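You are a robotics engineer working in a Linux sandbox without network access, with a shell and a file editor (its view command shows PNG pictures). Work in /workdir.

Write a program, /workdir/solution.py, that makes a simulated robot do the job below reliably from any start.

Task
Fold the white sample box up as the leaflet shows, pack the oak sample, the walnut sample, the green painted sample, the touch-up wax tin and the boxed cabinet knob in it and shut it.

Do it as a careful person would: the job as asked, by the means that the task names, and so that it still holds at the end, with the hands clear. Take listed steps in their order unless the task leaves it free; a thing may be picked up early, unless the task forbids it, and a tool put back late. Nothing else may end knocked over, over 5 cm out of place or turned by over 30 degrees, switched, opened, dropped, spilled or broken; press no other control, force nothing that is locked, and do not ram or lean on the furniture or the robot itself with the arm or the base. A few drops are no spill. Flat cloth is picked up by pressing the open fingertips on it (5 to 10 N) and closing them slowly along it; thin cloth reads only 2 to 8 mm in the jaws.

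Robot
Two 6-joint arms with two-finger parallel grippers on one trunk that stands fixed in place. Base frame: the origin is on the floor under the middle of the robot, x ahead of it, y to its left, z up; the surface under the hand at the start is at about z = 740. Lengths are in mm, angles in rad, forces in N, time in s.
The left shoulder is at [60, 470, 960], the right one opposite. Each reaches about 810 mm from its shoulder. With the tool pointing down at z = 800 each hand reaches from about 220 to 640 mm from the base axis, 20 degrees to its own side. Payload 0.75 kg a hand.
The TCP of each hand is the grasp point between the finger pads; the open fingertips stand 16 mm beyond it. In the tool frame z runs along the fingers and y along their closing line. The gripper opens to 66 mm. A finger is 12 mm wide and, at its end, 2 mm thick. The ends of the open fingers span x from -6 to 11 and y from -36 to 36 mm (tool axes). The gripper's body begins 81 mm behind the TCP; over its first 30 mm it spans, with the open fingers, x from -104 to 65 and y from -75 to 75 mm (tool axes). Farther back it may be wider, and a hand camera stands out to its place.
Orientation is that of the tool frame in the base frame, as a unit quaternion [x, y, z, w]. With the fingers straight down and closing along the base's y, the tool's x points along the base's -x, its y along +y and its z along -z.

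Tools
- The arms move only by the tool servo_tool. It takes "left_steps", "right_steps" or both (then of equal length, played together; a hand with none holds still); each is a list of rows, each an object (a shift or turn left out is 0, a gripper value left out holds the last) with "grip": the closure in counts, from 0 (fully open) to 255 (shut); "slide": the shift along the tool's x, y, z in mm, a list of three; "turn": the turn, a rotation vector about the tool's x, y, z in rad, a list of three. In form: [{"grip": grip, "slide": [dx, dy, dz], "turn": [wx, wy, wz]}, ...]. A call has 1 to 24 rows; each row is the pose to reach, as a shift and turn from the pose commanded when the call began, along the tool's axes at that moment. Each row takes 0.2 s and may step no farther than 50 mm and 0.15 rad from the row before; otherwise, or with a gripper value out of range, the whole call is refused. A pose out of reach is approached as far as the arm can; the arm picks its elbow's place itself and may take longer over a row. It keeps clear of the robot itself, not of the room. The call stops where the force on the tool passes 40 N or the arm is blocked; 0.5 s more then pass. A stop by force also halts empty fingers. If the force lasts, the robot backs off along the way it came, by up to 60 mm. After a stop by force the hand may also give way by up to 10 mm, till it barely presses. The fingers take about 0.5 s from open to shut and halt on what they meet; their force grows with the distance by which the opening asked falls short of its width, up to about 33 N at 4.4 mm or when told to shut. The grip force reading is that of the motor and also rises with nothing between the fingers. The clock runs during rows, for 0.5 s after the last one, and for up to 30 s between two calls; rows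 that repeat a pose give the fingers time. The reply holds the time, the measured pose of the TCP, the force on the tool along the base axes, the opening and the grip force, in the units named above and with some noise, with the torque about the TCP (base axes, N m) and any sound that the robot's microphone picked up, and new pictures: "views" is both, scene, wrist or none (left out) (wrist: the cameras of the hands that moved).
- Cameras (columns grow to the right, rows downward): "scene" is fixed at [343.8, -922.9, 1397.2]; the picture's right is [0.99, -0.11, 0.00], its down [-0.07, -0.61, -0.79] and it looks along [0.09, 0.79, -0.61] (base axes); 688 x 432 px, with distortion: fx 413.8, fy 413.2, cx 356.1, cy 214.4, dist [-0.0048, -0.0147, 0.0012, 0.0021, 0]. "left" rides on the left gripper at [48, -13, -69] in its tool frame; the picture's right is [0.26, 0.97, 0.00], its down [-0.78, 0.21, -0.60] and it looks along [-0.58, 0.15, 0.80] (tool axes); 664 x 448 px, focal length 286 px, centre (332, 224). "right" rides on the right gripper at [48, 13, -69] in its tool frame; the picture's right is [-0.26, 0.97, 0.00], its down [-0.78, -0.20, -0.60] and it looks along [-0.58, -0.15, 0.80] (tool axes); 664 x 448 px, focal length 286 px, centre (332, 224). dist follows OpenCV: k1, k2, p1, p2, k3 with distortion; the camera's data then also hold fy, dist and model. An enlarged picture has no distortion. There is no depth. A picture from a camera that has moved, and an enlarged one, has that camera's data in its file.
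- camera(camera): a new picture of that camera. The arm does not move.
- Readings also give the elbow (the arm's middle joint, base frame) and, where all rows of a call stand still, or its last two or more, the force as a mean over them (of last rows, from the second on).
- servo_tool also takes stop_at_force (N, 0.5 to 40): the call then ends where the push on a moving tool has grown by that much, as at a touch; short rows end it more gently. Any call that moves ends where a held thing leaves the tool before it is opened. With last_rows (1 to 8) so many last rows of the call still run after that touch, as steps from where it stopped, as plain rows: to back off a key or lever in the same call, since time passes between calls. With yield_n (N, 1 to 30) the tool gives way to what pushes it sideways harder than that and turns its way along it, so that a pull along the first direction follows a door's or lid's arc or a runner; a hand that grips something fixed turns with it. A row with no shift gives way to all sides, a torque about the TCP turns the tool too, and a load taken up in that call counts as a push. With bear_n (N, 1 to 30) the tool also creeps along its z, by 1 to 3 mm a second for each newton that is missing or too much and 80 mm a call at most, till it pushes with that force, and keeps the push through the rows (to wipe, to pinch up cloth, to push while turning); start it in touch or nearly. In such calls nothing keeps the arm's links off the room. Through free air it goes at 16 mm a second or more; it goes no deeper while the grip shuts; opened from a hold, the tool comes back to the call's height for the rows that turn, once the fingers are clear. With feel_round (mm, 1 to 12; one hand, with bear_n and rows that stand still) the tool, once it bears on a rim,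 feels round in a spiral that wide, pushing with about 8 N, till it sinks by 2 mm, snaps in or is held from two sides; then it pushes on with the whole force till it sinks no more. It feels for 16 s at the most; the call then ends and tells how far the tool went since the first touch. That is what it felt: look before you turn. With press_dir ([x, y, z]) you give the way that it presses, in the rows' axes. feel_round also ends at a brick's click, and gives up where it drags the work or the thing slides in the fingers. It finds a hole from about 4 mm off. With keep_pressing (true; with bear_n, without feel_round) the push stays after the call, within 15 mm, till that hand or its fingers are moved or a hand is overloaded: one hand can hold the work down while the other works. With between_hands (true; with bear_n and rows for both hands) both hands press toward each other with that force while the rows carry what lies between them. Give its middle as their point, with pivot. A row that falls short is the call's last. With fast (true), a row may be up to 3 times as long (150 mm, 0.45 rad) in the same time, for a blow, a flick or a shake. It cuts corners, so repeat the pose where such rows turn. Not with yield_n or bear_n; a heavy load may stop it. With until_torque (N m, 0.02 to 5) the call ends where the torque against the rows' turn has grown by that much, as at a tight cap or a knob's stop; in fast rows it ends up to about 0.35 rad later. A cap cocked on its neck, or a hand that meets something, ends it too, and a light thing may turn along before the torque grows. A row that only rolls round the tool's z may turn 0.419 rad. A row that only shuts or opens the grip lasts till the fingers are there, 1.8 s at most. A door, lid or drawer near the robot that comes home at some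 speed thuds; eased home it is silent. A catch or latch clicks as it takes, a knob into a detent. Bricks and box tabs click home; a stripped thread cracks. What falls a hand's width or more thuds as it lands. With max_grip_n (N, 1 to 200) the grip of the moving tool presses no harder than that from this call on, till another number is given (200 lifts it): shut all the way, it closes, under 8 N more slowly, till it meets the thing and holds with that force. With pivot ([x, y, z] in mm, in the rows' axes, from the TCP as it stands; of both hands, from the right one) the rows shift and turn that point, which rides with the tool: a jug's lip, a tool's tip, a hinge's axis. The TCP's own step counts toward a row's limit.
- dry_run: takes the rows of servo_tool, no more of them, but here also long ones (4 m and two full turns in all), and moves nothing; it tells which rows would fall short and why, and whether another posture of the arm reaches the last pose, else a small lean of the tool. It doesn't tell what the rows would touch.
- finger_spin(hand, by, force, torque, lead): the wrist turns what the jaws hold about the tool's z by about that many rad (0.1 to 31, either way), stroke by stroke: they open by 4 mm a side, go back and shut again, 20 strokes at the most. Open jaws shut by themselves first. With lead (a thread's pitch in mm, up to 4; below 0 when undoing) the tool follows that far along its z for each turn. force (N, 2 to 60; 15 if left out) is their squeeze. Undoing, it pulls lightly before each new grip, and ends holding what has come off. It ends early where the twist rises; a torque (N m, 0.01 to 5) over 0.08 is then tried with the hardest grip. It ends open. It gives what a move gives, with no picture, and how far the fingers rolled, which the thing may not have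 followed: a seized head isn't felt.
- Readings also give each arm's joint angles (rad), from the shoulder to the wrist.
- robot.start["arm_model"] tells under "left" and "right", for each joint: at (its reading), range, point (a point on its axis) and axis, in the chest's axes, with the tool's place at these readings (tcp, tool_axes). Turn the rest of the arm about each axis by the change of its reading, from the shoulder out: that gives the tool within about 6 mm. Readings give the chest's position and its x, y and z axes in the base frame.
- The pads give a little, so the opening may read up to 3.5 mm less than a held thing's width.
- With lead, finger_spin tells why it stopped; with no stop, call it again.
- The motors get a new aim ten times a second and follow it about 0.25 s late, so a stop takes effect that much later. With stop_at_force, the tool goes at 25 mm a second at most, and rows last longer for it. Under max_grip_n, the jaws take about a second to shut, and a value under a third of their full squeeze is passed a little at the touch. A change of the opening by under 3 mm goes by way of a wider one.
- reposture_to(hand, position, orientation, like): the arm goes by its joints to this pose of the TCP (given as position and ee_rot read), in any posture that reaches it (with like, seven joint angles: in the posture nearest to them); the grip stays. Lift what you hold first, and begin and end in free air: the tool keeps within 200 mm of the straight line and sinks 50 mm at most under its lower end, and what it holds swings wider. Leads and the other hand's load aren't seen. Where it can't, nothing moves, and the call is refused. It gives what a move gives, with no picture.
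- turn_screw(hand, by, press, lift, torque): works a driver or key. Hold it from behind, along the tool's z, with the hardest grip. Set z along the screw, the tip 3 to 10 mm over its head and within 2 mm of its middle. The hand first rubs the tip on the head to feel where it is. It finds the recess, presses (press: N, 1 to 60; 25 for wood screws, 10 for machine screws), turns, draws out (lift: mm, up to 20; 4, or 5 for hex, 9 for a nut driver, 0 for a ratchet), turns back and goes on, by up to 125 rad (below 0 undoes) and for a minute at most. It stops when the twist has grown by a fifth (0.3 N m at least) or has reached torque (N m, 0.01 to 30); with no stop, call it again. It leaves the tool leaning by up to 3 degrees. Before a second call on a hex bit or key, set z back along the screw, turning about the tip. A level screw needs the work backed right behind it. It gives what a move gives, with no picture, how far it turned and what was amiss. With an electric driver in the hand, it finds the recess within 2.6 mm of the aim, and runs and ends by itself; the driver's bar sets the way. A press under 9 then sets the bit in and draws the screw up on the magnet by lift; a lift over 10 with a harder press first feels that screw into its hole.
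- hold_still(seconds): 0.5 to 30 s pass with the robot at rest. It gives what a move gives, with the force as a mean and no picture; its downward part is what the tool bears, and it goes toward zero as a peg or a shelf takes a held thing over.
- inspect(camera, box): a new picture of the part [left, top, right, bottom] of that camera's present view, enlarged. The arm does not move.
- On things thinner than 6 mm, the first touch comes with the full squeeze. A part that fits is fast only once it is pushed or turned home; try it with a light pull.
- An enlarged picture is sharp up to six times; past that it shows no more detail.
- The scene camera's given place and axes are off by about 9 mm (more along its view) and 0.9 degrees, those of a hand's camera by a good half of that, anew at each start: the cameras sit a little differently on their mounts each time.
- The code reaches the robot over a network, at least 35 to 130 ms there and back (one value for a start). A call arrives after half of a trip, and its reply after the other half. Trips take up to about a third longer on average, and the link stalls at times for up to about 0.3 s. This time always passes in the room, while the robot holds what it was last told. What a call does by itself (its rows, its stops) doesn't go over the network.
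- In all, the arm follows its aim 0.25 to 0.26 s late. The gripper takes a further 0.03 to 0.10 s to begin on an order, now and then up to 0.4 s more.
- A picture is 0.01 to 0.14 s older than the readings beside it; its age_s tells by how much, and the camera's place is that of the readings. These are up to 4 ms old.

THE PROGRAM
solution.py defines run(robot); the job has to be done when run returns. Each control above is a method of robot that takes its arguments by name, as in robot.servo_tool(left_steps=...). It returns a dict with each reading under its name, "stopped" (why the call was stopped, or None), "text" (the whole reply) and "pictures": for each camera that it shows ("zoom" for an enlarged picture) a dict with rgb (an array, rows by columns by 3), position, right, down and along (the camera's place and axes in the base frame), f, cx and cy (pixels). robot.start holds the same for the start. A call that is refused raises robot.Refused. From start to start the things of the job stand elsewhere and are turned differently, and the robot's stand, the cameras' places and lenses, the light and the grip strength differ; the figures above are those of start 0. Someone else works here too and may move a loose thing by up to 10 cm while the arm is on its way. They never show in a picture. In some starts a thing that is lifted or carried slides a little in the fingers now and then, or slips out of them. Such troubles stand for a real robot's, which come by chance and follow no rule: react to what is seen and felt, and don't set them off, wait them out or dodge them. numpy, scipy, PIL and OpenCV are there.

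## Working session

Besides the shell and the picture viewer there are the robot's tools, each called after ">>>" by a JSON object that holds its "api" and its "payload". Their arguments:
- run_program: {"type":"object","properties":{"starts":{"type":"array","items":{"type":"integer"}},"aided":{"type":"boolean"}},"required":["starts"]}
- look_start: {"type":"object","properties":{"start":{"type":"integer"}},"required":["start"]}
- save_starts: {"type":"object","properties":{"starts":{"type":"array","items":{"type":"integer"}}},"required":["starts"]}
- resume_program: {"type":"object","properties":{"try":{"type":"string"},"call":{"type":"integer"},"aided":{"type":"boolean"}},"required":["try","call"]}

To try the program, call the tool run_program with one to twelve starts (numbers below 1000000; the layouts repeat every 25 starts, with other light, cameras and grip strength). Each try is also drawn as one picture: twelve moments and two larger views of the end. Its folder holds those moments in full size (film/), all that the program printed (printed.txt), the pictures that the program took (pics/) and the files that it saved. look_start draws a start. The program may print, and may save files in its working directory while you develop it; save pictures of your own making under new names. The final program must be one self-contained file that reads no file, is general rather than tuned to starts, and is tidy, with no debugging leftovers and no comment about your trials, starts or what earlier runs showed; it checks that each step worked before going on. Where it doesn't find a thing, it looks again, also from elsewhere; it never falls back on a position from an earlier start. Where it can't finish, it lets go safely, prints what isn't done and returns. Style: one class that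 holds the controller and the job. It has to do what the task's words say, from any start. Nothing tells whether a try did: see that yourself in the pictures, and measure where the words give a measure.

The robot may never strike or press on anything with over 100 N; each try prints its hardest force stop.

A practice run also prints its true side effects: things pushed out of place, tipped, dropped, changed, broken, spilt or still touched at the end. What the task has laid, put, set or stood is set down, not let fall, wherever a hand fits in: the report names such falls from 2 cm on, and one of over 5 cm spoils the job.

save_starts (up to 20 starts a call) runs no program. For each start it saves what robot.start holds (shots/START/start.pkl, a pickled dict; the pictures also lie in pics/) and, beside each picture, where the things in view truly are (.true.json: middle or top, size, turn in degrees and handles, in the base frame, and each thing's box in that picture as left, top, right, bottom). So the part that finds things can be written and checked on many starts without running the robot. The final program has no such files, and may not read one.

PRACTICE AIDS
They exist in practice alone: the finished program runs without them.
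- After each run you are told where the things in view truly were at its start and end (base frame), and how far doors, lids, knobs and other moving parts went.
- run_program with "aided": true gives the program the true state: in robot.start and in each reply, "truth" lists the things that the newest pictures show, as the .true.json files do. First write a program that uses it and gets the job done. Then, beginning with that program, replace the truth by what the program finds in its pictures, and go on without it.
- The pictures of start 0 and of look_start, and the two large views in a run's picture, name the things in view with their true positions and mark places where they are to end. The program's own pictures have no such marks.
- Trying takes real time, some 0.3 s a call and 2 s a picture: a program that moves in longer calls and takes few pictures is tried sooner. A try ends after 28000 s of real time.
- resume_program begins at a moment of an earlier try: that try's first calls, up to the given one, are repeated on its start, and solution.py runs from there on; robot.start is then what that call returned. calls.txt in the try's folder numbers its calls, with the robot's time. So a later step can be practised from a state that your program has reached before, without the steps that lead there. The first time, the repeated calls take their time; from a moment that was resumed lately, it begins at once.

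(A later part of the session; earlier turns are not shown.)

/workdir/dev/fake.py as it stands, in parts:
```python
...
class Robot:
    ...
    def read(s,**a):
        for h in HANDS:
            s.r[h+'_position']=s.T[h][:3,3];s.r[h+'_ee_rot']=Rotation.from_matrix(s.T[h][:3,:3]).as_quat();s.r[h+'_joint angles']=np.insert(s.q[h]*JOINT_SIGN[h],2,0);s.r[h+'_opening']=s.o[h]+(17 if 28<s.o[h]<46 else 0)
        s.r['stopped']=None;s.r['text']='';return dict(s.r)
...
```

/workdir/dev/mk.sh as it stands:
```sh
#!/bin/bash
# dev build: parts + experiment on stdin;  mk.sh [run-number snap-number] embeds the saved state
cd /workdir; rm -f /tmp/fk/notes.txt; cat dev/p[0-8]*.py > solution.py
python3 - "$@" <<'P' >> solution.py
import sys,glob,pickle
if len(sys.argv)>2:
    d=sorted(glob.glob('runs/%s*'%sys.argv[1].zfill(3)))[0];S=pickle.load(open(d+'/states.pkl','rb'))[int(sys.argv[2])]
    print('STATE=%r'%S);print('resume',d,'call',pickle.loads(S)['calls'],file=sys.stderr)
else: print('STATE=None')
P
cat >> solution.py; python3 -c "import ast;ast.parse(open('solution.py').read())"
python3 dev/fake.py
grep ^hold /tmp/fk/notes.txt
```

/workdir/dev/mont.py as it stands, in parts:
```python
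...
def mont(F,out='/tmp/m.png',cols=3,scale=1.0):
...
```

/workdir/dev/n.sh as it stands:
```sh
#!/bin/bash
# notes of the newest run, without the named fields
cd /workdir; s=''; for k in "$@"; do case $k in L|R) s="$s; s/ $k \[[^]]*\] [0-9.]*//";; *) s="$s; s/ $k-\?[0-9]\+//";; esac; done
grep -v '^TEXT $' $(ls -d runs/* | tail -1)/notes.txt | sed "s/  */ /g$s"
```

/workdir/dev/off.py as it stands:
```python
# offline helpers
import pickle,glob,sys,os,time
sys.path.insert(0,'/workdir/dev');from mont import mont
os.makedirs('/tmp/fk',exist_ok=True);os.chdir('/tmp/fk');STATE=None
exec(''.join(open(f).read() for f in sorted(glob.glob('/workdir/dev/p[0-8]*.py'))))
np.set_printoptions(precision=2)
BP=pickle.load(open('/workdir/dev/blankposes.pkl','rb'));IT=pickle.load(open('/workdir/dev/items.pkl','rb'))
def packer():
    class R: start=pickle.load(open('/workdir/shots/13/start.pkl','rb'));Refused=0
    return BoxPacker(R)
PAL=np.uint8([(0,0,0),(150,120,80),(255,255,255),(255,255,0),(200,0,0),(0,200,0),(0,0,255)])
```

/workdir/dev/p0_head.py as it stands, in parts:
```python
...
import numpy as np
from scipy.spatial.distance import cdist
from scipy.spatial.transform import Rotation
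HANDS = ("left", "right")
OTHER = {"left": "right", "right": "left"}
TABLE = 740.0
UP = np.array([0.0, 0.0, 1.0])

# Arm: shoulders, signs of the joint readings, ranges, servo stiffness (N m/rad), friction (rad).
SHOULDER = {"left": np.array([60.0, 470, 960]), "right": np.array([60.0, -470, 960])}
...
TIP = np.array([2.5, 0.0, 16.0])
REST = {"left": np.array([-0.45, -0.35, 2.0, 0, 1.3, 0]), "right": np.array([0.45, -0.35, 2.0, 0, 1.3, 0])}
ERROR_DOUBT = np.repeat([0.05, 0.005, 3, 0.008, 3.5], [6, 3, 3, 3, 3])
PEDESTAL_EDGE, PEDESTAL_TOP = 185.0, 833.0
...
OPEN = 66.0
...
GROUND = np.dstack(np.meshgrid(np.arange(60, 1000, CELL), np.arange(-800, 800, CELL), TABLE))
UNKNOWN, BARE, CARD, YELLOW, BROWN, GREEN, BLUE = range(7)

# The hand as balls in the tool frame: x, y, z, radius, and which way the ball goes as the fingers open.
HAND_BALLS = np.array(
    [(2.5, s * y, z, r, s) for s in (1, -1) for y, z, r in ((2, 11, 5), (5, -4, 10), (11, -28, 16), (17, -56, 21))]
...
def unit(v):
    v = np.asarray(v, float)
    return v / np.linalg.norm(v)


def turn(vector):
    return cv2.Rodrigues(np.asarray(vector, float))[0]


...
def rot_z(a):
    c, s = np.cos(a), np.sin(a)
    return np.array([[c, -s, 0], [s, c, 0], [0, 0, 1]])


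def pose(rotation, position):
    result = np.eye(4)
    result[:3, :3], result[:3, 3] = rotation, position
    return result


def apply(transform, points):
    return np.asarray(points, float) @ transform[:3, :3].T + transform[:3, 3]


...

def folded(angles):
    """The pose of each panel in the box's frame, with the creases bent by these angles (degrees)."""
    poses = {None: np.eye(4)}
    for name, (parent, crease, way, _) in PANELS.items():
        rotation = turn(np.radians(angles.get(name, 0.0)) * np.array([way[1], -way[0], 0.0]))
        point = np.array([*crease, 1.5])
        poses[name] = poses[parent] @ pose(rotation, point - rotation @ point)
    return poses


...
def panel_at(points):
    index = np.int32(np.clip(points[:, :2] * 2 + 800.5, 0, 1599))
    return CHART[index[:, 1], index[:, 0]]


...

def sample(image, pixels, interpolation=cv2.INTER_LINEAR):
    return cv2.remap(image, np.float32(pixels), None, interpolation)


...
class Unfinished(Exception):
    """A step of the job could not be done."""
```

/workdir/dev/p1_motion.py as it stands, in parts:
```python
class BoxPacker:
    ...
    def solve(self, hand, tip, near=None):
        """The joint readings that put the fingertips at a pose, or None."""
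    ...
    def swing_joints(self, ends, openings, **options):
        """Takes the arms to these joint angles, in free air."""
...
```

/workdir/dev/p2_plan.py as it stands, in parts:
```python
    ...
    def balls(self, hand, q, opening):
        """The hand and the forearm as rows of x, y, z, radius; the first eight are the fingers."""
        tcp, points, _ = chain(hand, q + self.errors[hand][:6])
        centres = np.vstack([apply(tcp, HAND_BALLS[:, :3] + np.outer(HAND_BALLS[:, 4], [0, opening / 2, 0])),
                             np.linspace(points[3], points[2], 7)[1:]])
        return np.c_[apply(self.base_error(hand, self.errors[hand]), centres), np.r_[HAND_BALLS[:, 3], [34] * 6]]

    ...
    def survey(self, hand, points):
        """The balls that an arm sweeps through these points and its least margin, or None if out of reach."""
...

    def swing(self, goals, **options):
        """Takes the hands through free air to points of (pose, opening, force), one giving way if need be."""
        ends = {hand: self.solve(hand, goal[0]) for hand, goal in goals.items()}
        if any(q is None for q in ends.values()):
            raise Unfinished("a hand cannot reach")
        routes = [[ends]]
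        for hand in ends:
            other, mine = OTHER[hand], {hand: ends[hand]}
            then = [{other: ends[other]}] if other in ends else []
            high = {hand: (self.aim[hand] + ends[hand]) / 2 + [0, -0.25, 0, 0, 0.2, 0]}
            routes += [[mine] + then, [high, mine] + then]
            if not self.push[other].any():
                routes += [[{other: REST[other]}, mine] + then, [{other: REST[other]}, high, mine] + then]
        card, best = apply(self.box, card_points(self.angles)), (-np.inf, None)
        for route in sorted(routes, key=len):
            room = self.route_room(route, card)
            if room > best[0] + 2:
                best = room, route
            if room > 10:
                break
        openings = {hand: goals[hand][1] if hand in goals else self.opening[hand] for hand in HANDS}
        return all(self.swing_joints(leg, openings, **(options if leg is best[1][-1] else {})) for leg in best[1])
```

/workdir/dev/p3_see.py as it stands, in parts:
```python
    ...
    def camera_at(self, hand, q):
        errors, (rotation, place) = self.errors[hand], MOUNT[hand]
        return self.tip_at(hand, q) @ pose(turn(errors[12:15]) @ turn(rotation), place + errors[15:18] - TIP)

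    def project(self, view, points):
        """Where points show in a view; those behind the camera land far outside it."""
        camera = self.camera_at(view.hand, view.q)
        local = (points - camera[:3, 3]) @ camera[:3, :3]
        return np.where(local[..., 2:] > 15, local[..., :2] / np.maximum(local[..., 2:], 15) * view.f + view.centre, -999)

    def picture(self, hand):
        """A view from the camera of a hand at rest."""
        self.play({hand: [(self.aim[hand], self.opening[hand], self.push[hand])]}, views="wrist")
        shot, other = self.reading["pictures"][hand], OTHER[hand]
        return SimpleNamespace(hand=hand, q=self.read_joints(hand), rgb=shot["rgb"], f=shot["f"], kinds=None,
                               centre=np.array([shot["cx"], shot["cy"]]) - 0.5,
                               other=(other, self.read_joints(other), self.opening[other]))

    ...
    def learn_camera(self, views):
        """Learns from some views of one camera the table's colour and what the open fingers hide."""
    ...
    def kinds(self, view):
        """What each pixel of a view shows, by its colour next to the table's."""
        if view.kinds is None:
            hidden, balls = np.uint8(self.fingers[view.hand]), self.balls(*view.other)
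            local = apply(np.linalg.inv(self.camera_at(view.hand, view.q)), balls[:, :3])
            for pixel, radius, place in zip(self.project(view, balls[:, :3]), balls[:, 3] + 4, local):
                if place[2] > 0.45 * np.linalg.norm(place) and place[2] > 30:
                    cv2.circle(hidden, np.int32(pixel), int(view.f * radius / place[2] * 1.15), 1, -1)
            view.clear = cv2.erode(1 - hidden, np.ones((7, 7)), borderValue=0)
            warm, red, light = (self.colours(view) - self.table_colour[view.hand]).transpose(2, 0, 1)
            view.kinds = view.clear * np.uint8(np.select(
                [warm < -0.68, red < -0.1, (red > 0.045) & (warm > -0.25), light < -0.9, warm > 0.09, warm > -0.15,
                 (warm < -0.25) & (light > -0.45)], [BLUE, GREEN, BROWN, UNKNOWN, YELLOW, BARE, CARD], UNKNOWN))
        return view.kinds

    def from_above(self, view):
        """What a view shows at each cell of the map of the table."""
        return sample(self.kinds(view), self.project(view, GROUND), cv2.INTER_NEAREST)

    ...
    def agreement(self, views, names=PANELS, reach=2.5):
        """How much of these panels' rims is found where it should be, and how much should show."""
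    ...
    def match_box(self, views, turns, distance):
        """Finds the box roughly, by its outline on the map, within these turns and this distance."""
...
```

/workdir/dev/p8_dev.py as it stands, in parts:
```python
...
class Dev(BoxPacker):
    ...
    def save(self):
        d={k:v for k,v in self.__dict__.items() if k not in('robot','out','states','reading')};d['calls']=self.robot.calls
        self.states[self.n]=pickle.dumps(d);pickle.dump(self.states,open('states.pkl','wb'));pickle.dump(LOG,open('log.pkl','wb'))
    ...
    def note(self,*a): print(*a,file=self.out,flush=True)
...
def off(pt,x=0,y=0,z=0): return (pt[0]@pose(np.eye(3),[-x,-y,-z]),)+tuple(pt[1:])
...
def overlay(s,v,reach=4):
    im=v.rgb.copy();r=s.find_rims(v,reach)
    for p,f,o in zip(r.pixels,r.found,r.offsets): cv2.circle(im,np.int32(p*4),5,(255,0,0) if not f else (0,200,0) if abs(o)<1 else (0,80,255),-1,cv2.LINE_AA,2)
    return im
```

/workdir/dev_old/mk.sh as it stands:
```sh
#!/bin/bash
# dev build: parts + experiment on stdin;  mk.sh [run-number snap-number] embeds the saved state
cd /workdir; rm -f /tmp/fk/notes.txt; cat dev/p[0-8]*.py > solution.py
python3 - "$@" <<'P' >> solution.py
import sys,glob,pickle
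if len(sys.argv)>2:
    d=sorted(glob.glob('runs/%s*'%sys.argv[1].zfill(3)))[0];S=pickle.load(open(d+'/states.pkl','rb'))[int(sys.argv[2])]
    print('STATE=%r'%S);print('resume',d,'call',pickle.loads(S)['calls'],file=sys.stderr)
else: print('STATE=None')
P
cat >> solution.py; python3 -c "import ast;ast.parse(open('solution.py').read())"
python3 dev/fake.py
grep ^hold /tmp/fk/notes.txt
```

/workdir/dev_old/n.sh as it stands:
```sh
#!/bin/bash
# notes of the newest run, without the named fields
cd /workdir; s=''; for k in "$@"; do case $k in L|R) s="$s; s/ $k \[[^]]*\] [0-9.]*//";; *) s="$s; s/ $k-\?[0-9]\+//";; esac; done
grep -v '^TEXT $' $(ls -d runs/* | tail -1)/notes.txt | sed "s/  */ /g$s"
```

```bash
cd /workdir; python3 - <<'E'
s=open('dev/p0_head.py').read()
s=s.replace('''def folded(angles):''','''def pointing(hand, place, out=0, side=0, roll=0):
    """A pose with the fingers down, leant away from the shoulder and sideways, and rolled (degrees)."""
    away, mirror = unit((place - SHOULDER[hand]) * [1, 1, 0]), MIRROR[hand][0]
    left = np.cross(UP, away)
    lean = turn(np.radians(side * mirror * away - out * left))
    return pose(lean @ np.array([-away, left, -UP]).T @ rot_z(np.radians(roll * mirror)), place)


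def folded(angles):''')
s=s.replace('''REST = {"left": np.array([-0.45, -0.35, 2.0, 0, 1.3, 0]), "right": np.array([0.45, -0.35, 2.0, 0, 1.3, 0])}
''','''MIRROR = {"left": np.array([-1.0, 1, 1, -1, 1, -1]), "right": np.ones(6)}
REST = {hand: MIRROR[hand] * [0.45, -0.35, 2.0, 0, 1.3, 0] for hand in HANDS}
''')
s=s.replace('''
# The hand as balls''','''
# The things to pack: colour, length, width and height.
THINGS = {"oak sample": (YELLOW, 72, 46, 19), "walnut sample": (BROWN, 72, 46, 19),
          "green painted sample": (GREEN, 72, 46, 19), "touch-up wax tin": (BROWN, 51, 51, 20),
          "boxed cabinet knob": (BLUE, 66, 44, 24)}

# The hand as balls''')
s=s.replace('UP = np.array([0.0, 0.0, 1.0])\n','UP = np.array([0.0, 0.0, 1.0])\nNO_FORCE = np.zeros(3)\n')
s=s.replace('from scipy.spatial.distance','from scipy.optimize import minimize\nfrom scipy.spatial.distance')
open('dev/p0_head.py','w').write(s)
s=open('dev/p2_plan.py').read()
a=s.index('    def swing(self');b=s.index('        routes = [[ends]]')
s=s[:a]+'''    def travel(self, ends, openings):
        """Takes the arms through free air to these joint angles, one giving way if need be."""
'''+s[b:s.index('        openings = {hand: goals')]+'''        for leg in best[1]:
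            self.swing_joints(leg, {**self.opening, **openings})

    def swing(self, goals):
        """Takes the hands through free air to points of (pose, opening, force)."""
        ends = {hand: self.solve(hand, goal[0]) for hand, goal in goals.items()}
        if any(q is None for q in ends.values()):
            raise Unfinished("a hand cannot reach")
        self.travel(ends, {hand: goal[1] for hand, goal in goals.items()})

    def rest(self, *hands):
        self.travel({hand: REST[hand] for hand in hands}, dict.fromkeys(hands, OPEN))

'''
open('dev/p2_plan.py','w').write(s)
E
cat > dev/p4_look.py <<'E'
    # ------------------------------------------------------------------ looking about

    def look_at(self, hand, target, distance, out=10, side=0, roll=0):
        """Points a hand's camera at a place, leaning as near to the wish as the arm can; gives the view or None."""
        for change, farther in sorted(product(range(-40, 50, 10), (0, 40, 90)), key=lambda c: abs(c[0]) + c[1] / 2):
            back = pose(np.eye(3), np.multiply([0.25, 0, -1], distance + farther))
            point = pointing(hand, target, out + change, side, roll) @ back, OPEN, NO_FORCE
            found = self.survey(hand, [point])
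            if found and found[1] > 8 and point[0][2, 3] > TABLE + 55:
                self.swing({hand: point})
                return self.picture(hand)
        return None

    def overview(self):
        """Views of the whole table from high above it."""
        views = []
        for waist, shoulder in ((-0.15, -0.3), (0.3, -0.2), (0.65, -0.2), (0.95, -0.1)):
            q = np.array([waist, shoulder, 1.55 - shoulder, 0, 1.55, 0])
            self.travel({hand: q * MIRROR[hand] for hand in HANDS}, dict.fromkeys(HANDS, OPEN))
            views += [self.picture(hand) for hand in HANDS]
        return views

    def find_blank(self, views):
        """Finds the flat blank, with its lid to either side; the box's frame is mirrored if it is to the right."""
        options = []
        for way in (1, -1):
            self.box, self.errors = pose(np.diag([1.0, way, 1]), [400, 0, TABLE]), {h: np.zeros(18) for h in HANDS}
            self.match_box(views, np.radians(np.arange(-90, 90, 4)), 260)
            self.fit(views, (35, 35, 25, 25, 15, 15, 8, 4), arms=True)
            found, shown = self.agreement(views)
            options.append((found / (shown + 10), way, self.box, self.errors))
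        share, way, self.box, self.errors = max(options)
        self.back, self.front = HANDS[::way]
        return share > 0.6

    def calibrate(self, views):
        """Views the blank's rim from many sides, and so finds the errors of the arms and their cameras."""
        for hand in HANDS:
            self.rest(OTHER[hand])
            for u, v, *manner in ((-40, -150, 90, 20, 0, 60), (0, -150, 110, 20, -30, 30), (0, 90, 130, 30, 0, 80),
                                  (0, -60, 190, 45, 0, 0), (0, -150, 110, 20, 30, -30), (80, -130, 80, 20, 0, -20),
                                  (40, -170, 80, -5, 0, -90)):
                view = self.look_at(hand, apply(self.box, [u, v if hand == self.front else 160 - v, 0]), *manner)
                views += [view] if view else []
            self.learn_camera([view for view in views if view.hand == hand])
        self.fit(views, (25, 25, 15, 15, 8, 4, 3), arms=True)
        found, shown = self.agreement(views)
        return found > 0.8 * shown

E
dev/mk.sh <<'E' 2>&1 | tail -4
def run(robot):
    s=Dev(robot);V=s.overview()
    try:
        for h in HANDS: s.learn_camera([v for v in V if v.hand==h])
        s.note(s.find_blank(V),s.box[:2,3]);s.note(s.calibrate(V),s.box[:2,3],s.agreement(V),len(V))
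    finally: pickle.dump((V,s.box,s.errors),open('views.pkl','wb'));s.save()
E
```

```text
fake ok
snap:hands/slab/low 
```

>>> {"api": "run_program", "payload": {"starts": [1], "aided": true}}

```text
start 1: the program ran to its end; ended at 73 s after 44 calls; force stops 0; side effects: none; picture: runs/066_start1/film.png
truly, at the start (base frame, mm): white sample box middle [321.0, -22.0, 741.0], turned -19.0 degrees; oak sample middle [395.0, -427.0, 749.0], turned 74.0 degrees; white sample box inside top [322.0, -20.0, 743.0], turned -19.0 degrees; walnut sample middle [327.0, -330.0, 749.0], turned -22.0 degrees; green painted sample middle [509.0, -410.0, 749.0], turned -31.0 degrees; touch-up wax tin middle [320.0, 424.0, 750.0], turned 60.0 degrees; boxed cabinet knob middle [430.0, 522.0, 752.0], turned 178.0 degrees; white sample box right front ear middle [414.0, -179.0, 741.0], turned to -0.0 degrees (shut 90.0, open 0.0); white sample box left back ear middle [229.0, 135.0, 741.0], turned to 0.0 degrees (shut 90.0, open 0.0); white sample box back wall middle [360.0, 91.0, 741.0], turned to -0.0 degrees (shut 90.0, open 0.0); white sample box left side middle [190.0, 24.0, 741.0], turned to 0.0 degrees (shut 90.0, open 0.0); white sample box inner wall middle [262.0, -192.0, 741.0], turned to -0.0 degrees (shut 90.0, open 0.0); white sample box wall top middle [272.0, -164.0, 741.0], turned to -0.0 degrees (shut 90.0, open 0.0); white sample box left lid wing middle [278.0, 244.0, 741.0], turned to 0.0 degrees (shut 90.0, open 0.0); white sample box front wall middle [282.0, -135.0, 741.0], turned to -0.0 degrees (shut 90.0, open 0.0); white sample box lid middle [398.0, 198.0, 741.0], turned to 0.0 degrees (shut 90.0, open 0.0)
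truly, at the end (base frame, mm): white sample box middle [321.0, -22.0, 741.0], turned -19.0 degrees; oak sample middle [395.0, -427.0, 749.0], turned 74.0 degrees; white sample box inside top [322.0, -20.0, 743.0], turned -19.0 degrees; walnut sample middle [327.0, -330.0, 749.0], turned -22.0 degrees; green painted sample middle [509.0, -410.0, 749.0], turned -31.0 degrees; touch-up wax tin middle [320.0, 424.0, 750.0], turned 60.0 degrees; boxed cabinet knob middle [430.0, 522.0, 752.0], turned 178.0 degrees; white sample box inner wall middle [262.0, -192.0, 741.0], turned to -0.0 degrees (shut 90.0, open 0.0); white sample box wall top middle [272.0, -164.0, 741.0], turned to -0.0 degrees (shut 90.0, open 0.0); white sample box front wall middle [282.0, -135.0, 741.0], turned to -0.0 degrees (shut 90.0, open 0.0); white sample box right front ear middle [414.0, -179.0, 741.0], turned to -0.0 degrees (shut 90.0, open 0.0); white sample box right side middle [453.0, -68.0, 741.0], turned to 0.0 degrees (shut 90.0, open 0.0); white sample box left front ear middle [151.0, -87.0, 741.0], turned to -0.0 degrees (shut 90.0, open 0.0); white sample box left side middle [190.0, 24.0, 741.0], turned to 0.0 degrees (shut 90.0, open 0.0); white sample box back wall middle [360.0, 91.0, 741.0], turned to -0.0 degrees (shut 90.0, open 0.0); white sample box right back ear middle [491.0, 44.0, 741.0], turned to 0.0 degrees (shut 90.0, open 0.0)
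truly, parts that move: white sample box right front ear turns from 90 (shut) to 0 (open) degrees: -0 at the start, -0 to -0 on the way, -0 at the end; white sample box left back ear turns from 90 (shut) to 0 (open) degrees: 0 at the start, 0 to 0 on the way, 0 at the end; white sample box back wall turns from 90 (shut) to 0 (open) degrees: -0 at the start, -0 to -0 on the way, -0 at the end; white sample box left side turns from 90 (shut) to 0 (open) degrees: 0 at the start, 0 to 0 on the way, 0 at the end; white sample box inner wall turns from 90 (shut) to 0 (open) degrees: -0 at the start, -0 to -0 on the way, -0 at the end; white sample box wall top turns from 90 (shut) to 0 (open) degrees: -0 at the start, -0 to -0 on the way, -0 at the end; white sample box left lid wing turns from 90 (shut) to 0 (open) degrees: 0 at the start, 0 to 0 on the way, 0 at the end; white sample box front wall turns from 90 (shut) to 0 (open) degrees: -0 at the start, -0 to -0 on the way, -0 at the end
```

```bash
cd /workdir; dev/n.sh; cat > /tmp/a.py <<'E'
exec(open('/workdir/dev/off.py').read())
s=packer();V,s.box,s.errors=pickle.load(open(sorted(glob.glob('/workdir/runs/*/views.pkl'))[-1],'rb'))
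for h in HANDS: s.learn_camera([v for v in V if v.hand==h]);print(s.errors[h]/ERROR_DOUBT)
mont([overlay(s,v) for v in V],cols=6,scale=.48)
E
python3 /tmp/a.py
```

```text
True [319.6 -23.4]
True [320.1 -22. ] (np.float64(1333.4141302459311), np.float64(1547.2383402561607)) 22
[-0.44 -0.    0.05  1.46  0.04  0.25  1.04  0.21 -0.04 -0.01 -0.7   0.57 -0.13  0.37  0.06 -1.85  0.58  1.31]
[ 0.2  -0.03  0.17 -0.67 -0.06  1.11 -0.47 -0.63  0.02  0.01  0.69  0.17 -0.12 -0.02  0.3   0.49 -1.29 -2.49]
```

View /tmp/m.png

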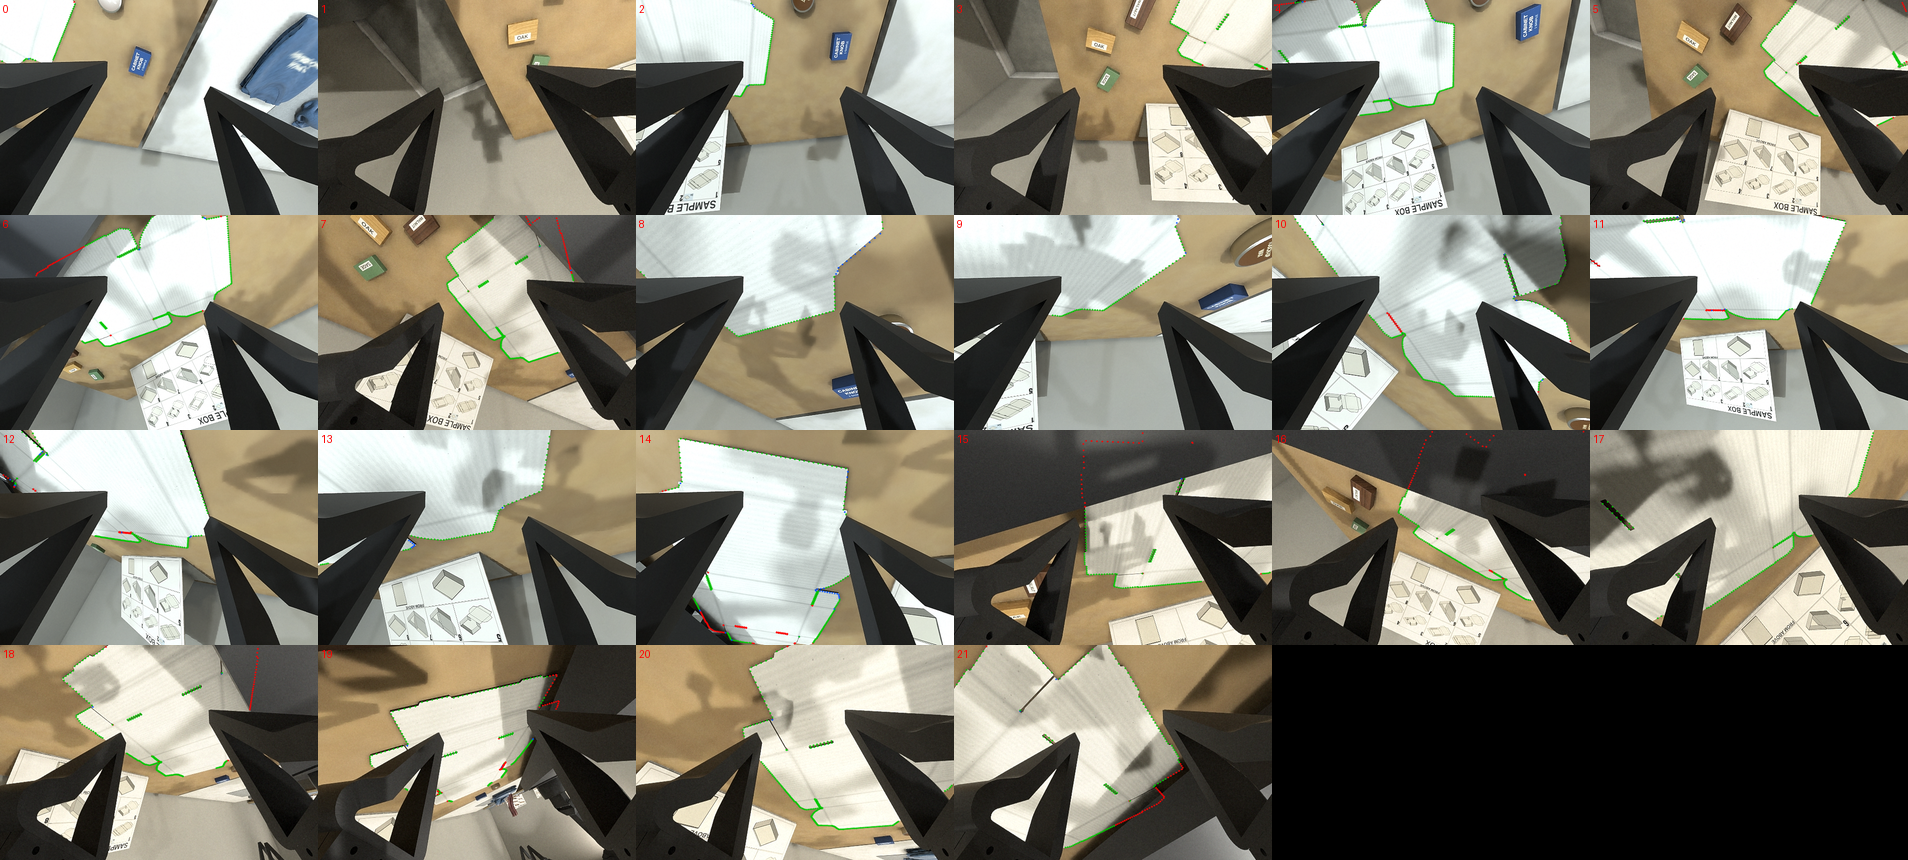

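```bash
cd /workdir; python3 - <<'E'
s=open('dev/p3_see.py').read()
s=s.replace('''            local = apply(np.linalg.inv(self.camera_at(view.hand, view.q)), balls[:, :3])
''','''            camera = self.camera_at(view.hand, view.q)
            pixels = np.moveaxis(np.indices(hidden.shape)[::-1], 0, 2)
            rays = np.dstack([(pixels - view.centre) / view.f, np.ones(hidden.shape)]) @ camera[:3, :3].T
            fall = max(camera[2, 3] - PEDESTAL_TOP, 10)
            hidden[camera[0, 3] + rays[..., 0] * fall / np.maximum(-rays[..., 2], 1e-6) < PEDESTAL_EDGE + 5] = 1
            local = apply(np.linalg.inv(camera), balls[:, :3])
''')
open('dev/p3_see.py','w').write(s)
s=open('dev/p4_look.py').read()
s=s.replace("((-0.15, -0.3), (0.3, -0.2), (0.65, -0.2), (0.95, -0.1))","((0.75, -0.55), (0.1, -0.55), (0.1, -0.15), (0.5, -0.15), (0.95, -0.1))")
s+='''    def sight_thing(self, name, view):
        """The places where a view shows a thing: rows of how well it fits, and its pose."""
        (kind, *_, height), eye = THINGS[name], self.camera_at(view.hand, view.q)[:3, 3]
        patches = cv2.morphologyEx(np.uint8(self.kinds(view) == kind), cv2.MORPH_OPEN, np.ones((2, 2)))
        inner, sightings = cv2.erode(view.clear, np.ones((5, 5))), []
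        for contour in cv2.findContours(patches, cv2.RETR_EXTERNAL, cv2.CHAIN_APPROX_SIMPLE)[0]:
            pixels = cv2.convexHull(contour)[:, 0]
            rays = np.c_[(pixels - view.centre) / view.f, np.ones(len(pixels))] @ self.camera_at(view.hand, view.q)[:3, :3].T
            seen = np.float32(eye + rays * (TABLE + height - eye[2]) / np.minimum(rays[:, 2:], -0.01))[:, :2].copy()
            area, middle = cv2.contourArea(seen), (seen.min(axis=0) + seen.max(axis=0)) / 2
            if not 500 < area < 9000 or cv2.pointPolygonTest(self.table, middle.tolist(), False) < 0:
                continue

            def misfit(x):
                ways = apply(pose(rot_z(x[2] / 30), [*x[:2], TABLE]), coloured_corners(name)) - eye
                model = cv2.convexHull(np.float32(eye + ways * (TABLE + height - eye[2]) / ways[:, 2:])[:, :2].copy())
                shared = cv2.intersectConvexConvex(model, seen)[0]
                return -min(1, shared / (cv2.contourArea(model) + area - shared))

            guess = min((np.r_[middle, 30 * angle] for angle in np.arange(0, np.pi, 0.1)), key=misfit)
            best = minimize(misfit, guess, method="Nelder-Mead",
                            options={"initial_simplex": guess + 5 * np.eye(4, 3), "xatol": 0.2, "fatol": 0.01})
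            whole = inner[pixels[:, 1], pixels[:, 0]].all()
            sightings.append((-best.fun * (1 if whole else 0.7), pose(rot_z(best.x[2] / 30), [*best.x[:2], TABLE])))
        return sightings

    def map_table(self, views):
        """Finds the table's outline and the leaflet that stands on it."""
        maps = np.array([self.from_above(view) for view in views])
        bare = cv2.morphologyEx(np.uint8((maps == BARE).any(axis=0)), cv2.MORPH_OPEN, np.ones((3, 3)))
        blank = panel_at(apply(np.linalg.inv(self.box), GROUND.reshape(-1, 3))).reshape(bare.shape) > 0
        parts = cv2.connectedComponents(cv2.dilate(bare | blank, np.ones((3, 3))))[1]
        self.table = cv2.convexHull(np.float32(GROUND[(parts == np.median(parts[blank])) & (bare > 0), :2]))
        return maps, bare, blank

'''
open('dev/p4_look.py','w').write(s)
s=open('dev/p0_head.py').read()
s=s.replace('''def sample(image''','''def coloured_corners(name):
    """The corners of the coloured part of a thing; of the tin that is the label on its lid."""
    _, length, width, height = THINGS[name]
    if length == width:
        return np.array([rot_z(angle) @ [0.43 * width, 0, height] for angle in np.arange(0, 2 * np.pi, 0.4)])
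    return np.array(list(product((-length / 2, length / 2), (-width / 2, width / 2), (0, height))))


def sample(image''')
open('dev/p0_head.py','w').write(s)
E
dev/mk.sh <<'E' 2>&1 | tail -4
def run(robot):
    s=Dev(robot);V=s.overview()
    try:
        for h in HANDS: s.learn_camera([v for v in V if v.hand==h])
        s.note(s.find_blank(V),s.box[:2,3]);s.note(s.calibrate(V),s.box[:2,3],s.agreement(V),len(V))
    finally: pickle.dump((V,s.box,s.errors),open('views.pkl','wb'));s.save()
E
```

```text
fake ok
snap:hands/slab/low 
```

>>> {"api": "run_program", "payload": {"starts": [5,10,21,22], "aided": true}}

```text
start 5: the program ran to its end; ended at 72 s after 45 calls; force stops 0; side effects: none; picture: runs/067_start5/film.png
truly, at the start (base frame, mm): white sample box middle [453.0, 41.0, 741.0], turned 163.0 degrees; oak sample middle [627.0, -210.0, 749.0], turned 13.0 degrees; white sample box inside top [453.0, 39.0, 743.0], turned 163.0 degrees; walnut sample middle [501.0, -486.0, 749.0], turned -36.0 degrees; green painted sample middle [593.0, -365.0, 749.0], turned -147.0 degrees; touch-up wax tin middle [450.0, 522.0, 750.0], turned -88.0 degrees; boxed cabinet knob middle [530.0, 310.0, 752.0], turned 160.0 degrees; white sample box right front ear middle [355.0, 194.0, 741.0], turned to -0.0 degrees (shut 90.0, open 0.0); white sample box front wall middle [488.0, 155.0, 741.0], turned to -0.0 degrees (shut 90.0, open 0.0); white sample box right side middle [320.0, 82.0, 741.0], turned to 0.0 degrees (shut 90.0, open 0.0); white sample box wall top middle [497.0, 184.0, 741.0], turned to -0.0 degrees (shut 90.0, open 0.0); white sample box inner wall middle [506.0, 213.0, 741.0], turned to -0.0 degrees (shut 90.0,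 open 0.0); white sample box right lid wing middle [261.0, -148.0, 741.0], turned to 0.0 degrees (shut 90.0, open 0.0); white sample box lid middle [385.0, -182.0, 741.0], turned to 0.0 degrees (shut 90.0, open 0.0); white sample box back wall middle [418.0, -73.0, 741.0], turned to -0.0 degrees (shut 90.0, open 0.0); white sample box right back ear middle [286.0, -31.0, 741.0], turned to 0.0 degrees (shut 90.0, open 0.0)
truly, at the end (base frame, mm): white sample box middle [453.0, 41.0, 741.0], turned 163.0 degrees; oak sample middle [627.0, -210.0, 749.0], turned 13.0 degrees; white sample box inside top [453.0, 39.0, 743.0], turned 163.0 degrees; walnut sample middle [501.0, -486.0, 749.0], turned -36.0 degrees; green painted sample middle [593.0, -365.0, 749.0], turned -147.0 degrees; touch-up wax tin middle [450.0, 522.0, 750.0], turned -88.0 degrees; boxed cabinet knob middle [509.0, 374.0, 752.0], turned 167.0 degrees; white sample box lid flap middle [352.0, -287.0, 741.0], turned to 0.0 degrees (shut 90.0, open 0.0); white sample box lid middle [385.0, -182.0, 741.0], turned to 0.0 degrees (shut 90.0, open 0.0); white sample box left lid wing middle [507.0, -223.0, 741.0], turned to 0.0 degrees (shut 90.0, open 0.0); white sample box right lid wing middle [261.0, -148.0, 741.0], turned to 0.0 degrees (shut 90.0, open 0.0); white sample box back wall middle [418.0, -73.0, 741.0], turned to -0.0 degrees (shut 90.0, open 0.0); white sample box left back ear middle [552.0, -112.0, 741.0], turned to 0.0 degrees (shut 90.0, open 0.0); white sample box right back ear middle [286.0, -31.0, 741.0], turned to 0.0 degrees (shut 90.0, open 0.0); white sample box right front ear middle [355.0, 194.0, 741.0], turned to -0.0 degrees (shut 90.0, open 0.0); white sample box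 left side middle [586.0, 0.0, 741.0], turned to 0.0 degrees (shut 90.0, open 0.0)
truly, parts that move: white sample box right front ear turns from 90 (shut) to 0 (open) degrees: -0 at the start, -0 to -0 on the way, -0 at the end; white sample box front wall turns from 90 (shut) to 0 (open) degrees: -0 at the start, -0 to -0 on the way, -0 at the end; white sample box right side turns from 90 (shut) to 0 (open) degrees: 0 at the start, 0 to 0 on the way, 0 at the end; white sample box wall top turns from 90 (shut) to 0 (open) degrees: -0 at the start, -0 to -0 on the way, -0 at the end; white sample box inner wall turns from 90 (shut) to 0 (open) degrees: -0 at the start, -0 to -0 on the way, -0 at the end; white sample box right lid wing turns from 90 (shut) to 0 (open) degrees: 0 at the start, 0 to 0 on the way, 0 at the end; white sample box lid turns from 90 (shut) to 0 (open) degrees: 0 at the start, 0 to 0 on the way, 0 at the end; white sample box back wall turns from 90 (shut) to 0 (open) degrees: -0 at the start, -0 to -0 on the way, -0 at the end

start 10: the program ran to its end; ended at 75 s after 45 calls; force stops 0; side effects: none; picture: runs/067_start10/film.png
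truly, at the start (base frame, mm): white sample box middle [444.0, -9.0, 741.0], turned 5.0 degrees; oak sample middle [312.0, -323.0, 749.0], turned 54.0 degrees; white sample box inside top [444.0, -7.0, 743.0], turned 5.0 degrees; walnut sample middle [694.0, -153.0, 749.0], turned 145.0 degrees; green painted sample middle [490.0, -295.0, 749.0], turned 178.0 degrees; touch-up wax tin middle [386.0, 504.0, 750.0], turned -71.0 degrees; boxed cabinet knob middle [565.0, 423.0, 752.0], turned 4.0 degrees; white sample box left front ear middle [315.0, -138.0, 741.0], turned to -0.0 degrees (shut 90.0, open 0.0); white sample box left side middle [305.0, -21.0, 741.0], turned to 0.0 degrees (shut 90.0, open 0.0); white sample box front wall middle [454.0, -128.0, 741.0], turned to -0.0 degrees (shut 90.0, open 0.0); white sample box left back ear middle [295.0, 96.0, 741.0], turned to 0.0 degrees (shut 90.0, open 0.0); white sample box wall top middle [457.0, -158.0, 741.0], turned to -0.0 degrees (shut 90.0, open 0.0); white sample box left lid wing middle [296.0, 216.0, 741.0], turned to 0.0 degrees (shut 90.0, open 0.0); white sample box inner wall middle [459.0, -189.0, 741.0], turned to -0.0 degrees (shut 90.0, open 0.0); white sample box back wall middle [434.0, 110.0, 741.0], turned to -0.0 degrees (shut 90.0, open 0.0); white sample box lid middle [424.0, 224.0, 741.0], turned to 0.0 degrees (shut 90.0, open 0.0)
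truly, at the end (base frame, mm): white sample box middle [444.0, -9.0, 741.0], turned 5.0 degrees; oak sample middle [312.0, -323.0, 749.0], turned 54.0 degrees; white sample box inside top [444.0, -7.0, 743.0], turned 5.0 degrees; walnut sample middle [694.0, -153.0, 749.0], turned 145.0 degrees; green painted sample middle [490.0, -295.0, 749.0], turned 178.0 degrees; touch-up wax tin middle [386.0, 504.0, 750.0], turned -71.0 degrees; boxed cabinet knob middle [565.0, 423.0, 752.0], turned 4.0 degrees; white sample box inner wall middle [459.0, -189.0, 741.0], turned to -0.0 degrees (shut 90.0, open 0.0); white sample box wall top middle [457.0, -158.0, 741.0], turned to -0.0 degrees (shut 90.0, open 0.0); white sample box front wall middle [454.0, -128.0, 741.0], turned to -0.0 degrees (shut 90.0, open 0.0); white sample box right front ear middle [592.0, -114.0, 741.0], turned to -0.0 degrees (shut 90.0, open 0.0); white sample box right side middle [583.0, 3.0, 741.0], turned to 0.0 degrees (shut 90.0, open 0.0); white sample box left front ear middle [315.0, -138.0, 741.0], turned to -0.0 degrees (shut 90.0, open 0.0); white sample box left side middle [305.0, -21.0, 741.0], turned to 0.0 degrees (shut 90.0, open 0.0); white sample box lid flap middle [415.0, 333.0, 741.0], turned to 0.0 degrees (shut 90.0, open 0.0); white sample box back wall middle [434.0, 110.0, 741.0], turned to -0.0 degrees (shut 90.0, open 0.0)
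truly, parts that move: white sample box left front ear turns from 90 (shut) to 0 (open) degrees: -0 at the start, -0 to -0 on the way, -0 at the end; white sample box left side turns from 90 (shut) to 0 (open) degrees: 0 at the start, 0 to 0 on the way, 0 at the end; white sample box front wall turns from 90 (shut) to 0 (open) degrees: -0 at the start, -0 to -0 on the way, -0 at the end; white sample box left back ear turns from 90 (shut) to 0 (open) degrees: 0 at the start, 0 to 0 on the way, 0 at the end; white sample box wall top turns from 90 (shut) to 0 (open) degrees: -0 at the start, -0 to -0 on the way, -0 at the end; white sample box left lid wing turns from 90 (shut) to 0 (open) degrees: 0 at the start, 0 to 0 on the way, 0 at the end; white sample box inner wall turns from 90 (shut) to 0 (open) degrees: -0 at the start, -0 to -0 on the way, -0 at the end; white sample box back wall turns from 90 (shut) to 0 (open) degrees: -0 at the start, -0 to -0 on the way, -0 at the end

start 21: the program ran to its end; ended at 73 s after 45 calls; force stops 0; side effects: none; picture: runs/067_start21/film.png
truly, at the start (base frame, mm): white sample box middle [458.0, -92.0, 741.0], turned 28.0 degrees; oak sample middle [606.0, -457.0, 749.0], turned -77.0 degrees; white sample box inside top [457.0, -90.0, 743.0], turned 28.0 degrees; walnut sample middle [660.0, -325.0, 749.0], turned -151.0 degrees; green painted sample middle [468.0, -381.0, 749.0], turned -173.0 degrees; touch-up wax tin middle [483.0, 303.0, 750.0], turned -64.0 degrees; boxed cabinet knob middle [637.0, 374.0, 752.0], turned -137.0 degrees; white sample box left front ear middle [390.0, -261.0, 741.0], turned to -0.0 degrees (shut 90.0, open 0.0); white sample box front wall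 middle [514.0, -197.0, 741.0], turned to -0.0 degrees (shut 90.0, open 0.0); white sample box wall top middle [528.0, -225.0, 741.0], turned to -0.0 degrees (shut 90.0, open 0.0); white sample box lid middle [349.0, 114.0, 741.0], turned to -0.0 degrees (shut 90.0, open 0.0); white sample box inner wall middle [543.0, -251.0, 741.0], turned to -0.0 degrees (shut 90.0, open 0.0); white sample box left side middle [335.0, -157.0, 741.0], turned to 0.0 degrees (shut 90.0, open 0.0); white sample box back wall middle [402.0, 14.0, 741.0], turned to -0.0 degrees (shut 90.0, open 0.0); white sample box left lid wing middle [234.0, 57.0, 741.0], turned to 0.0 degrees (shut 90.0, open 0.0); white sample box lid flap middle [298.0, 211.0, 741.0], turned to 0.0 degrees (shut 90.0, open 0.0)
truly, at the end (base frame, mm): white sample box middle [458.0, -92.0, 741.0], turned 28.0 degrees; oak sample middle [606.0, -457.0, 749.0], turned -77.0 degrees; white sample box inside top [457.0, -90.0, 743.0], turned 28.0 degrees; walnut sample middle [660.0, -325.0, 749.0], turned -151.0 degrees; green painted sample middle [468.0, -381.0, 749.0], turned -173.0 degrees; touch-up wax tin middle [483.0, 303.0, 750.0], turned -64.0 degrees; boxed cabinet knob middle [637.0, 374.0, 752.0], turned -137.0 degrees; white sample box inner wall middle [543.0, -251.0, 741.0], turned to -0.0 degrees (shut 90.0, open 0.0); white sample box wall top middle [528.0, -225.0, 741.0], turned to -0.0 degrees (shut 90.0, open 0.0); white sample box front wall middle [514.0, -197.0, 741.0], turned to -0.0 degrees (shut 90.0, open 0.0); white sample box right front ear middle [636.0, -131.0, 741.0], turned to -0.0 degrees (shut 90.0, open 0.0); white sample box left front ear middle [390.0, -261.0, 741.0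], turned to -0.0 degrees (shut 90.0, open 0.0); white sample box right side middle [581.0, -27.0, 741.0], turned to 0.0 degrees (shut 90.0, open 0.0); white sample box left side middle [335.0, -157.0, 741.0], turned to 0.0 degrees (shut 90.0, open 0.0); white sample box back wall middle [402.0, 14.0, 741.0], turned to -0.0 degrees (shut 90.0, open 0.0); white sample box lid flap middle [298.0, 211.0, 741.0], turned to 0.0 degrees (shut 90.0, open 0.0)
truly, parts that move: white sample box left front ear turns from 90 (shut) to 0 (open) degrees: -0 at the start, -0 to -0 on the way, -0 at the end; white sample box front wall turns from 90 (shut) to 0 (open) degrees: -0 at the start, -0 to -0 on the way, -0 at the end; white sample box wall top turns from 90 (shut) to 0 (open) degrees: -0 at the start, -0 to -0 on the way, -0 at the end; white sample box lid turns from 90 (shut) to 0 (open) degrees: -0 at the start, -0 to -0 on the way, -0 at the end; white sample box inner wall turns from 90 (shut) to 0 (open) degrees: -0 at the start, -0 to -0 on the way, -0 at the end; white sample box left side turns from 90 (shut) to 0 (open) degrees: 0 at the start, 0 to 0 on the way, 0 at the end; white sample box back wall turns from 90 (shut) to 0 (open) degrees: -0 at the start, -0 to -0 on the way, -0 at the end; white sample box left lid wing turns from 90 (shut) to 0 (open) degrees: 0 at the start, 0 to 0 on the way, 0 at the end

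start 22: the program ran to its end; ended at 71 s after 45 calls; force stops 0; side effects: none; picture: runs/067_start22/film.png
truly, at the start (base frame, mm): white sample box middle [438.0, -150.0, 741.0], turned 13.0 degrees; oak sample middle [546.0, -420.0, 749.0], turned 97.0 degrees; white sample box inside top [437.0, -148.0, 743.0], turned 13.0 degrees; walnut sample middle [386.0, -491.0, 749.0], turned -17.0 degrees; green painted sample middle [739.0, -219.0, 749.0], turned -169.0 degrees; touch-up wax tin middle [359.0, 355.0, 750.0], turned -143.0 degrees; boxed cabinet knob middle [563.0, 314.0, 752.0], turned 11.0 degrees; white sample box lid middle [387.0, 78.0, 741.0], turned to 0.0 degrees (shut 90.0, open 0.0); white sample box left lid wing middle [261.0, 53.0, 741.0], turned to 0.0 degrees (shut 90.0, open 0.0); white sample box lid flap middle [363.0, 185.0, 741.0], turned to 0.0 degrees (shut 90.0, open 0.0); white sample box back wall middle [412.0, -33.0, 741.0], turned to -0.0 degrees (shut 90.0, open 0.0); white sample box left front ear middle [327.0, -295.0, 741.0], turned to -0.0 degrees (shut 90.0, open 0.0); white sample box left back ear middle [276.0, -65.0, 741.0], turned to 0.0 degrees (shut 90.0, open 0.0); white sample box right lid wing middle [512.0, 109.0, 741.0], turned to 0.0 degrees (shut 90.0, open 0.0); white sample box left side middle [302.0, -180.0, 741.0], turned to 0.0 degrees (shut 90.0, open 0.0); white sample box front wall middle [463.0, -266.0, 741.0], turned to -0.0 degrees (shut 90.0, open 0.0)
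truly, at the end (base frame, mm): white sample box middle [438.0, -150.0, 741.0], turned 13.0 degrees; oak sample middle [546.0, -420.0, 749.0], turned 97.0 degrees; white sample box inside top [437.0, -148.0, 743.0], turned 13.0 degrees; walnut sample middle [386.0, -491.0, 749.0], turned -17.0 degrees; green painted sample middle [739.0, -219.0, 749.0], turned -169.0 degrees; touch-up wax tin middle [359.0, 355.0, 750.0], turned -143.0 degrees; boxed cabinet knob middle [563.0, 314.0, 752.0], turned 11.0 degrees; white sample box inner wall middle [477.0, -326.0, 741.0], turned to -0.0 degrees (shut 90.0, open 0.0); white sample box wall top middle [470.0, -296.0, 741.0], turned to -0.0 degrees (shut 90.0, open 0.0); white sample box front wall middle [463.0, -266.0, 741.0], turned to -0.0 degrees (shut 90.0, open 0.0); white sample box right front ear middle [599.0, -234.0, 741.0], turned to -0.0 degrees (shut 90.0, open 0.0); white sample box left front ear middle [327.0, -295.0, 741.0], turned to -0.0 degrees (shut 90.0, open 0.0); white sample box right side middle [573.0, -119.0, 741.0], turned to 0.0 degrees (shut 90.0, open 0.0); white sample box left side middle [302.0, -180.0, 741.0], turned to 0.0 degrees (shut 90.0, open 0.0); white sample box back wall middle [412.0, -33.0, 741.0], turned to -0.0 degrees (shut 90.0, open 0.0); white sample box right back ear middle [548.0, -5.0, 741.0], turned to 0.0 degrees (shut 90.0, open 0.0)
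truly, parts that move: white sample box lid turns from 90 (shut) to 0 (open) degrees: 0 at the start, 0 to 0 on the way, 0 at the end; white sample box left lid wing turns from 90 (shut) to 0 (open) degrees: 0 at the start, 0 to 0 on the way, 0 at the end; white sample box lid flap turns from 90 (shut) to 0 (open) degrees: 0 at the start, 0 to 0 on the way, 0 at the end; white sample box back wall turns from 90 (shut) to 0 (open) degrees: -0 at the start, -0 to -0 on the way, -0 at the end; white sample box left front ear turns from 90 (shut) to 0 (open) degrees: -0 at the start, -0 to -0 on the way, -0 at the end; white sample box left back ear turns from 90 (shut) to 0 (open) degrees: 0 at the start, 0 to 0 on the way, 0 at the end; white sample box right lid wing turns from 90 (shut) to 0 (open) degrees: 0 at the start, 0 to 0 on the way, 0 at the end; white sample box left side turns from 90 (shut) to 0 (open) degrees: 0 at the start, 0 to 0 on the way, 0 at the end
```

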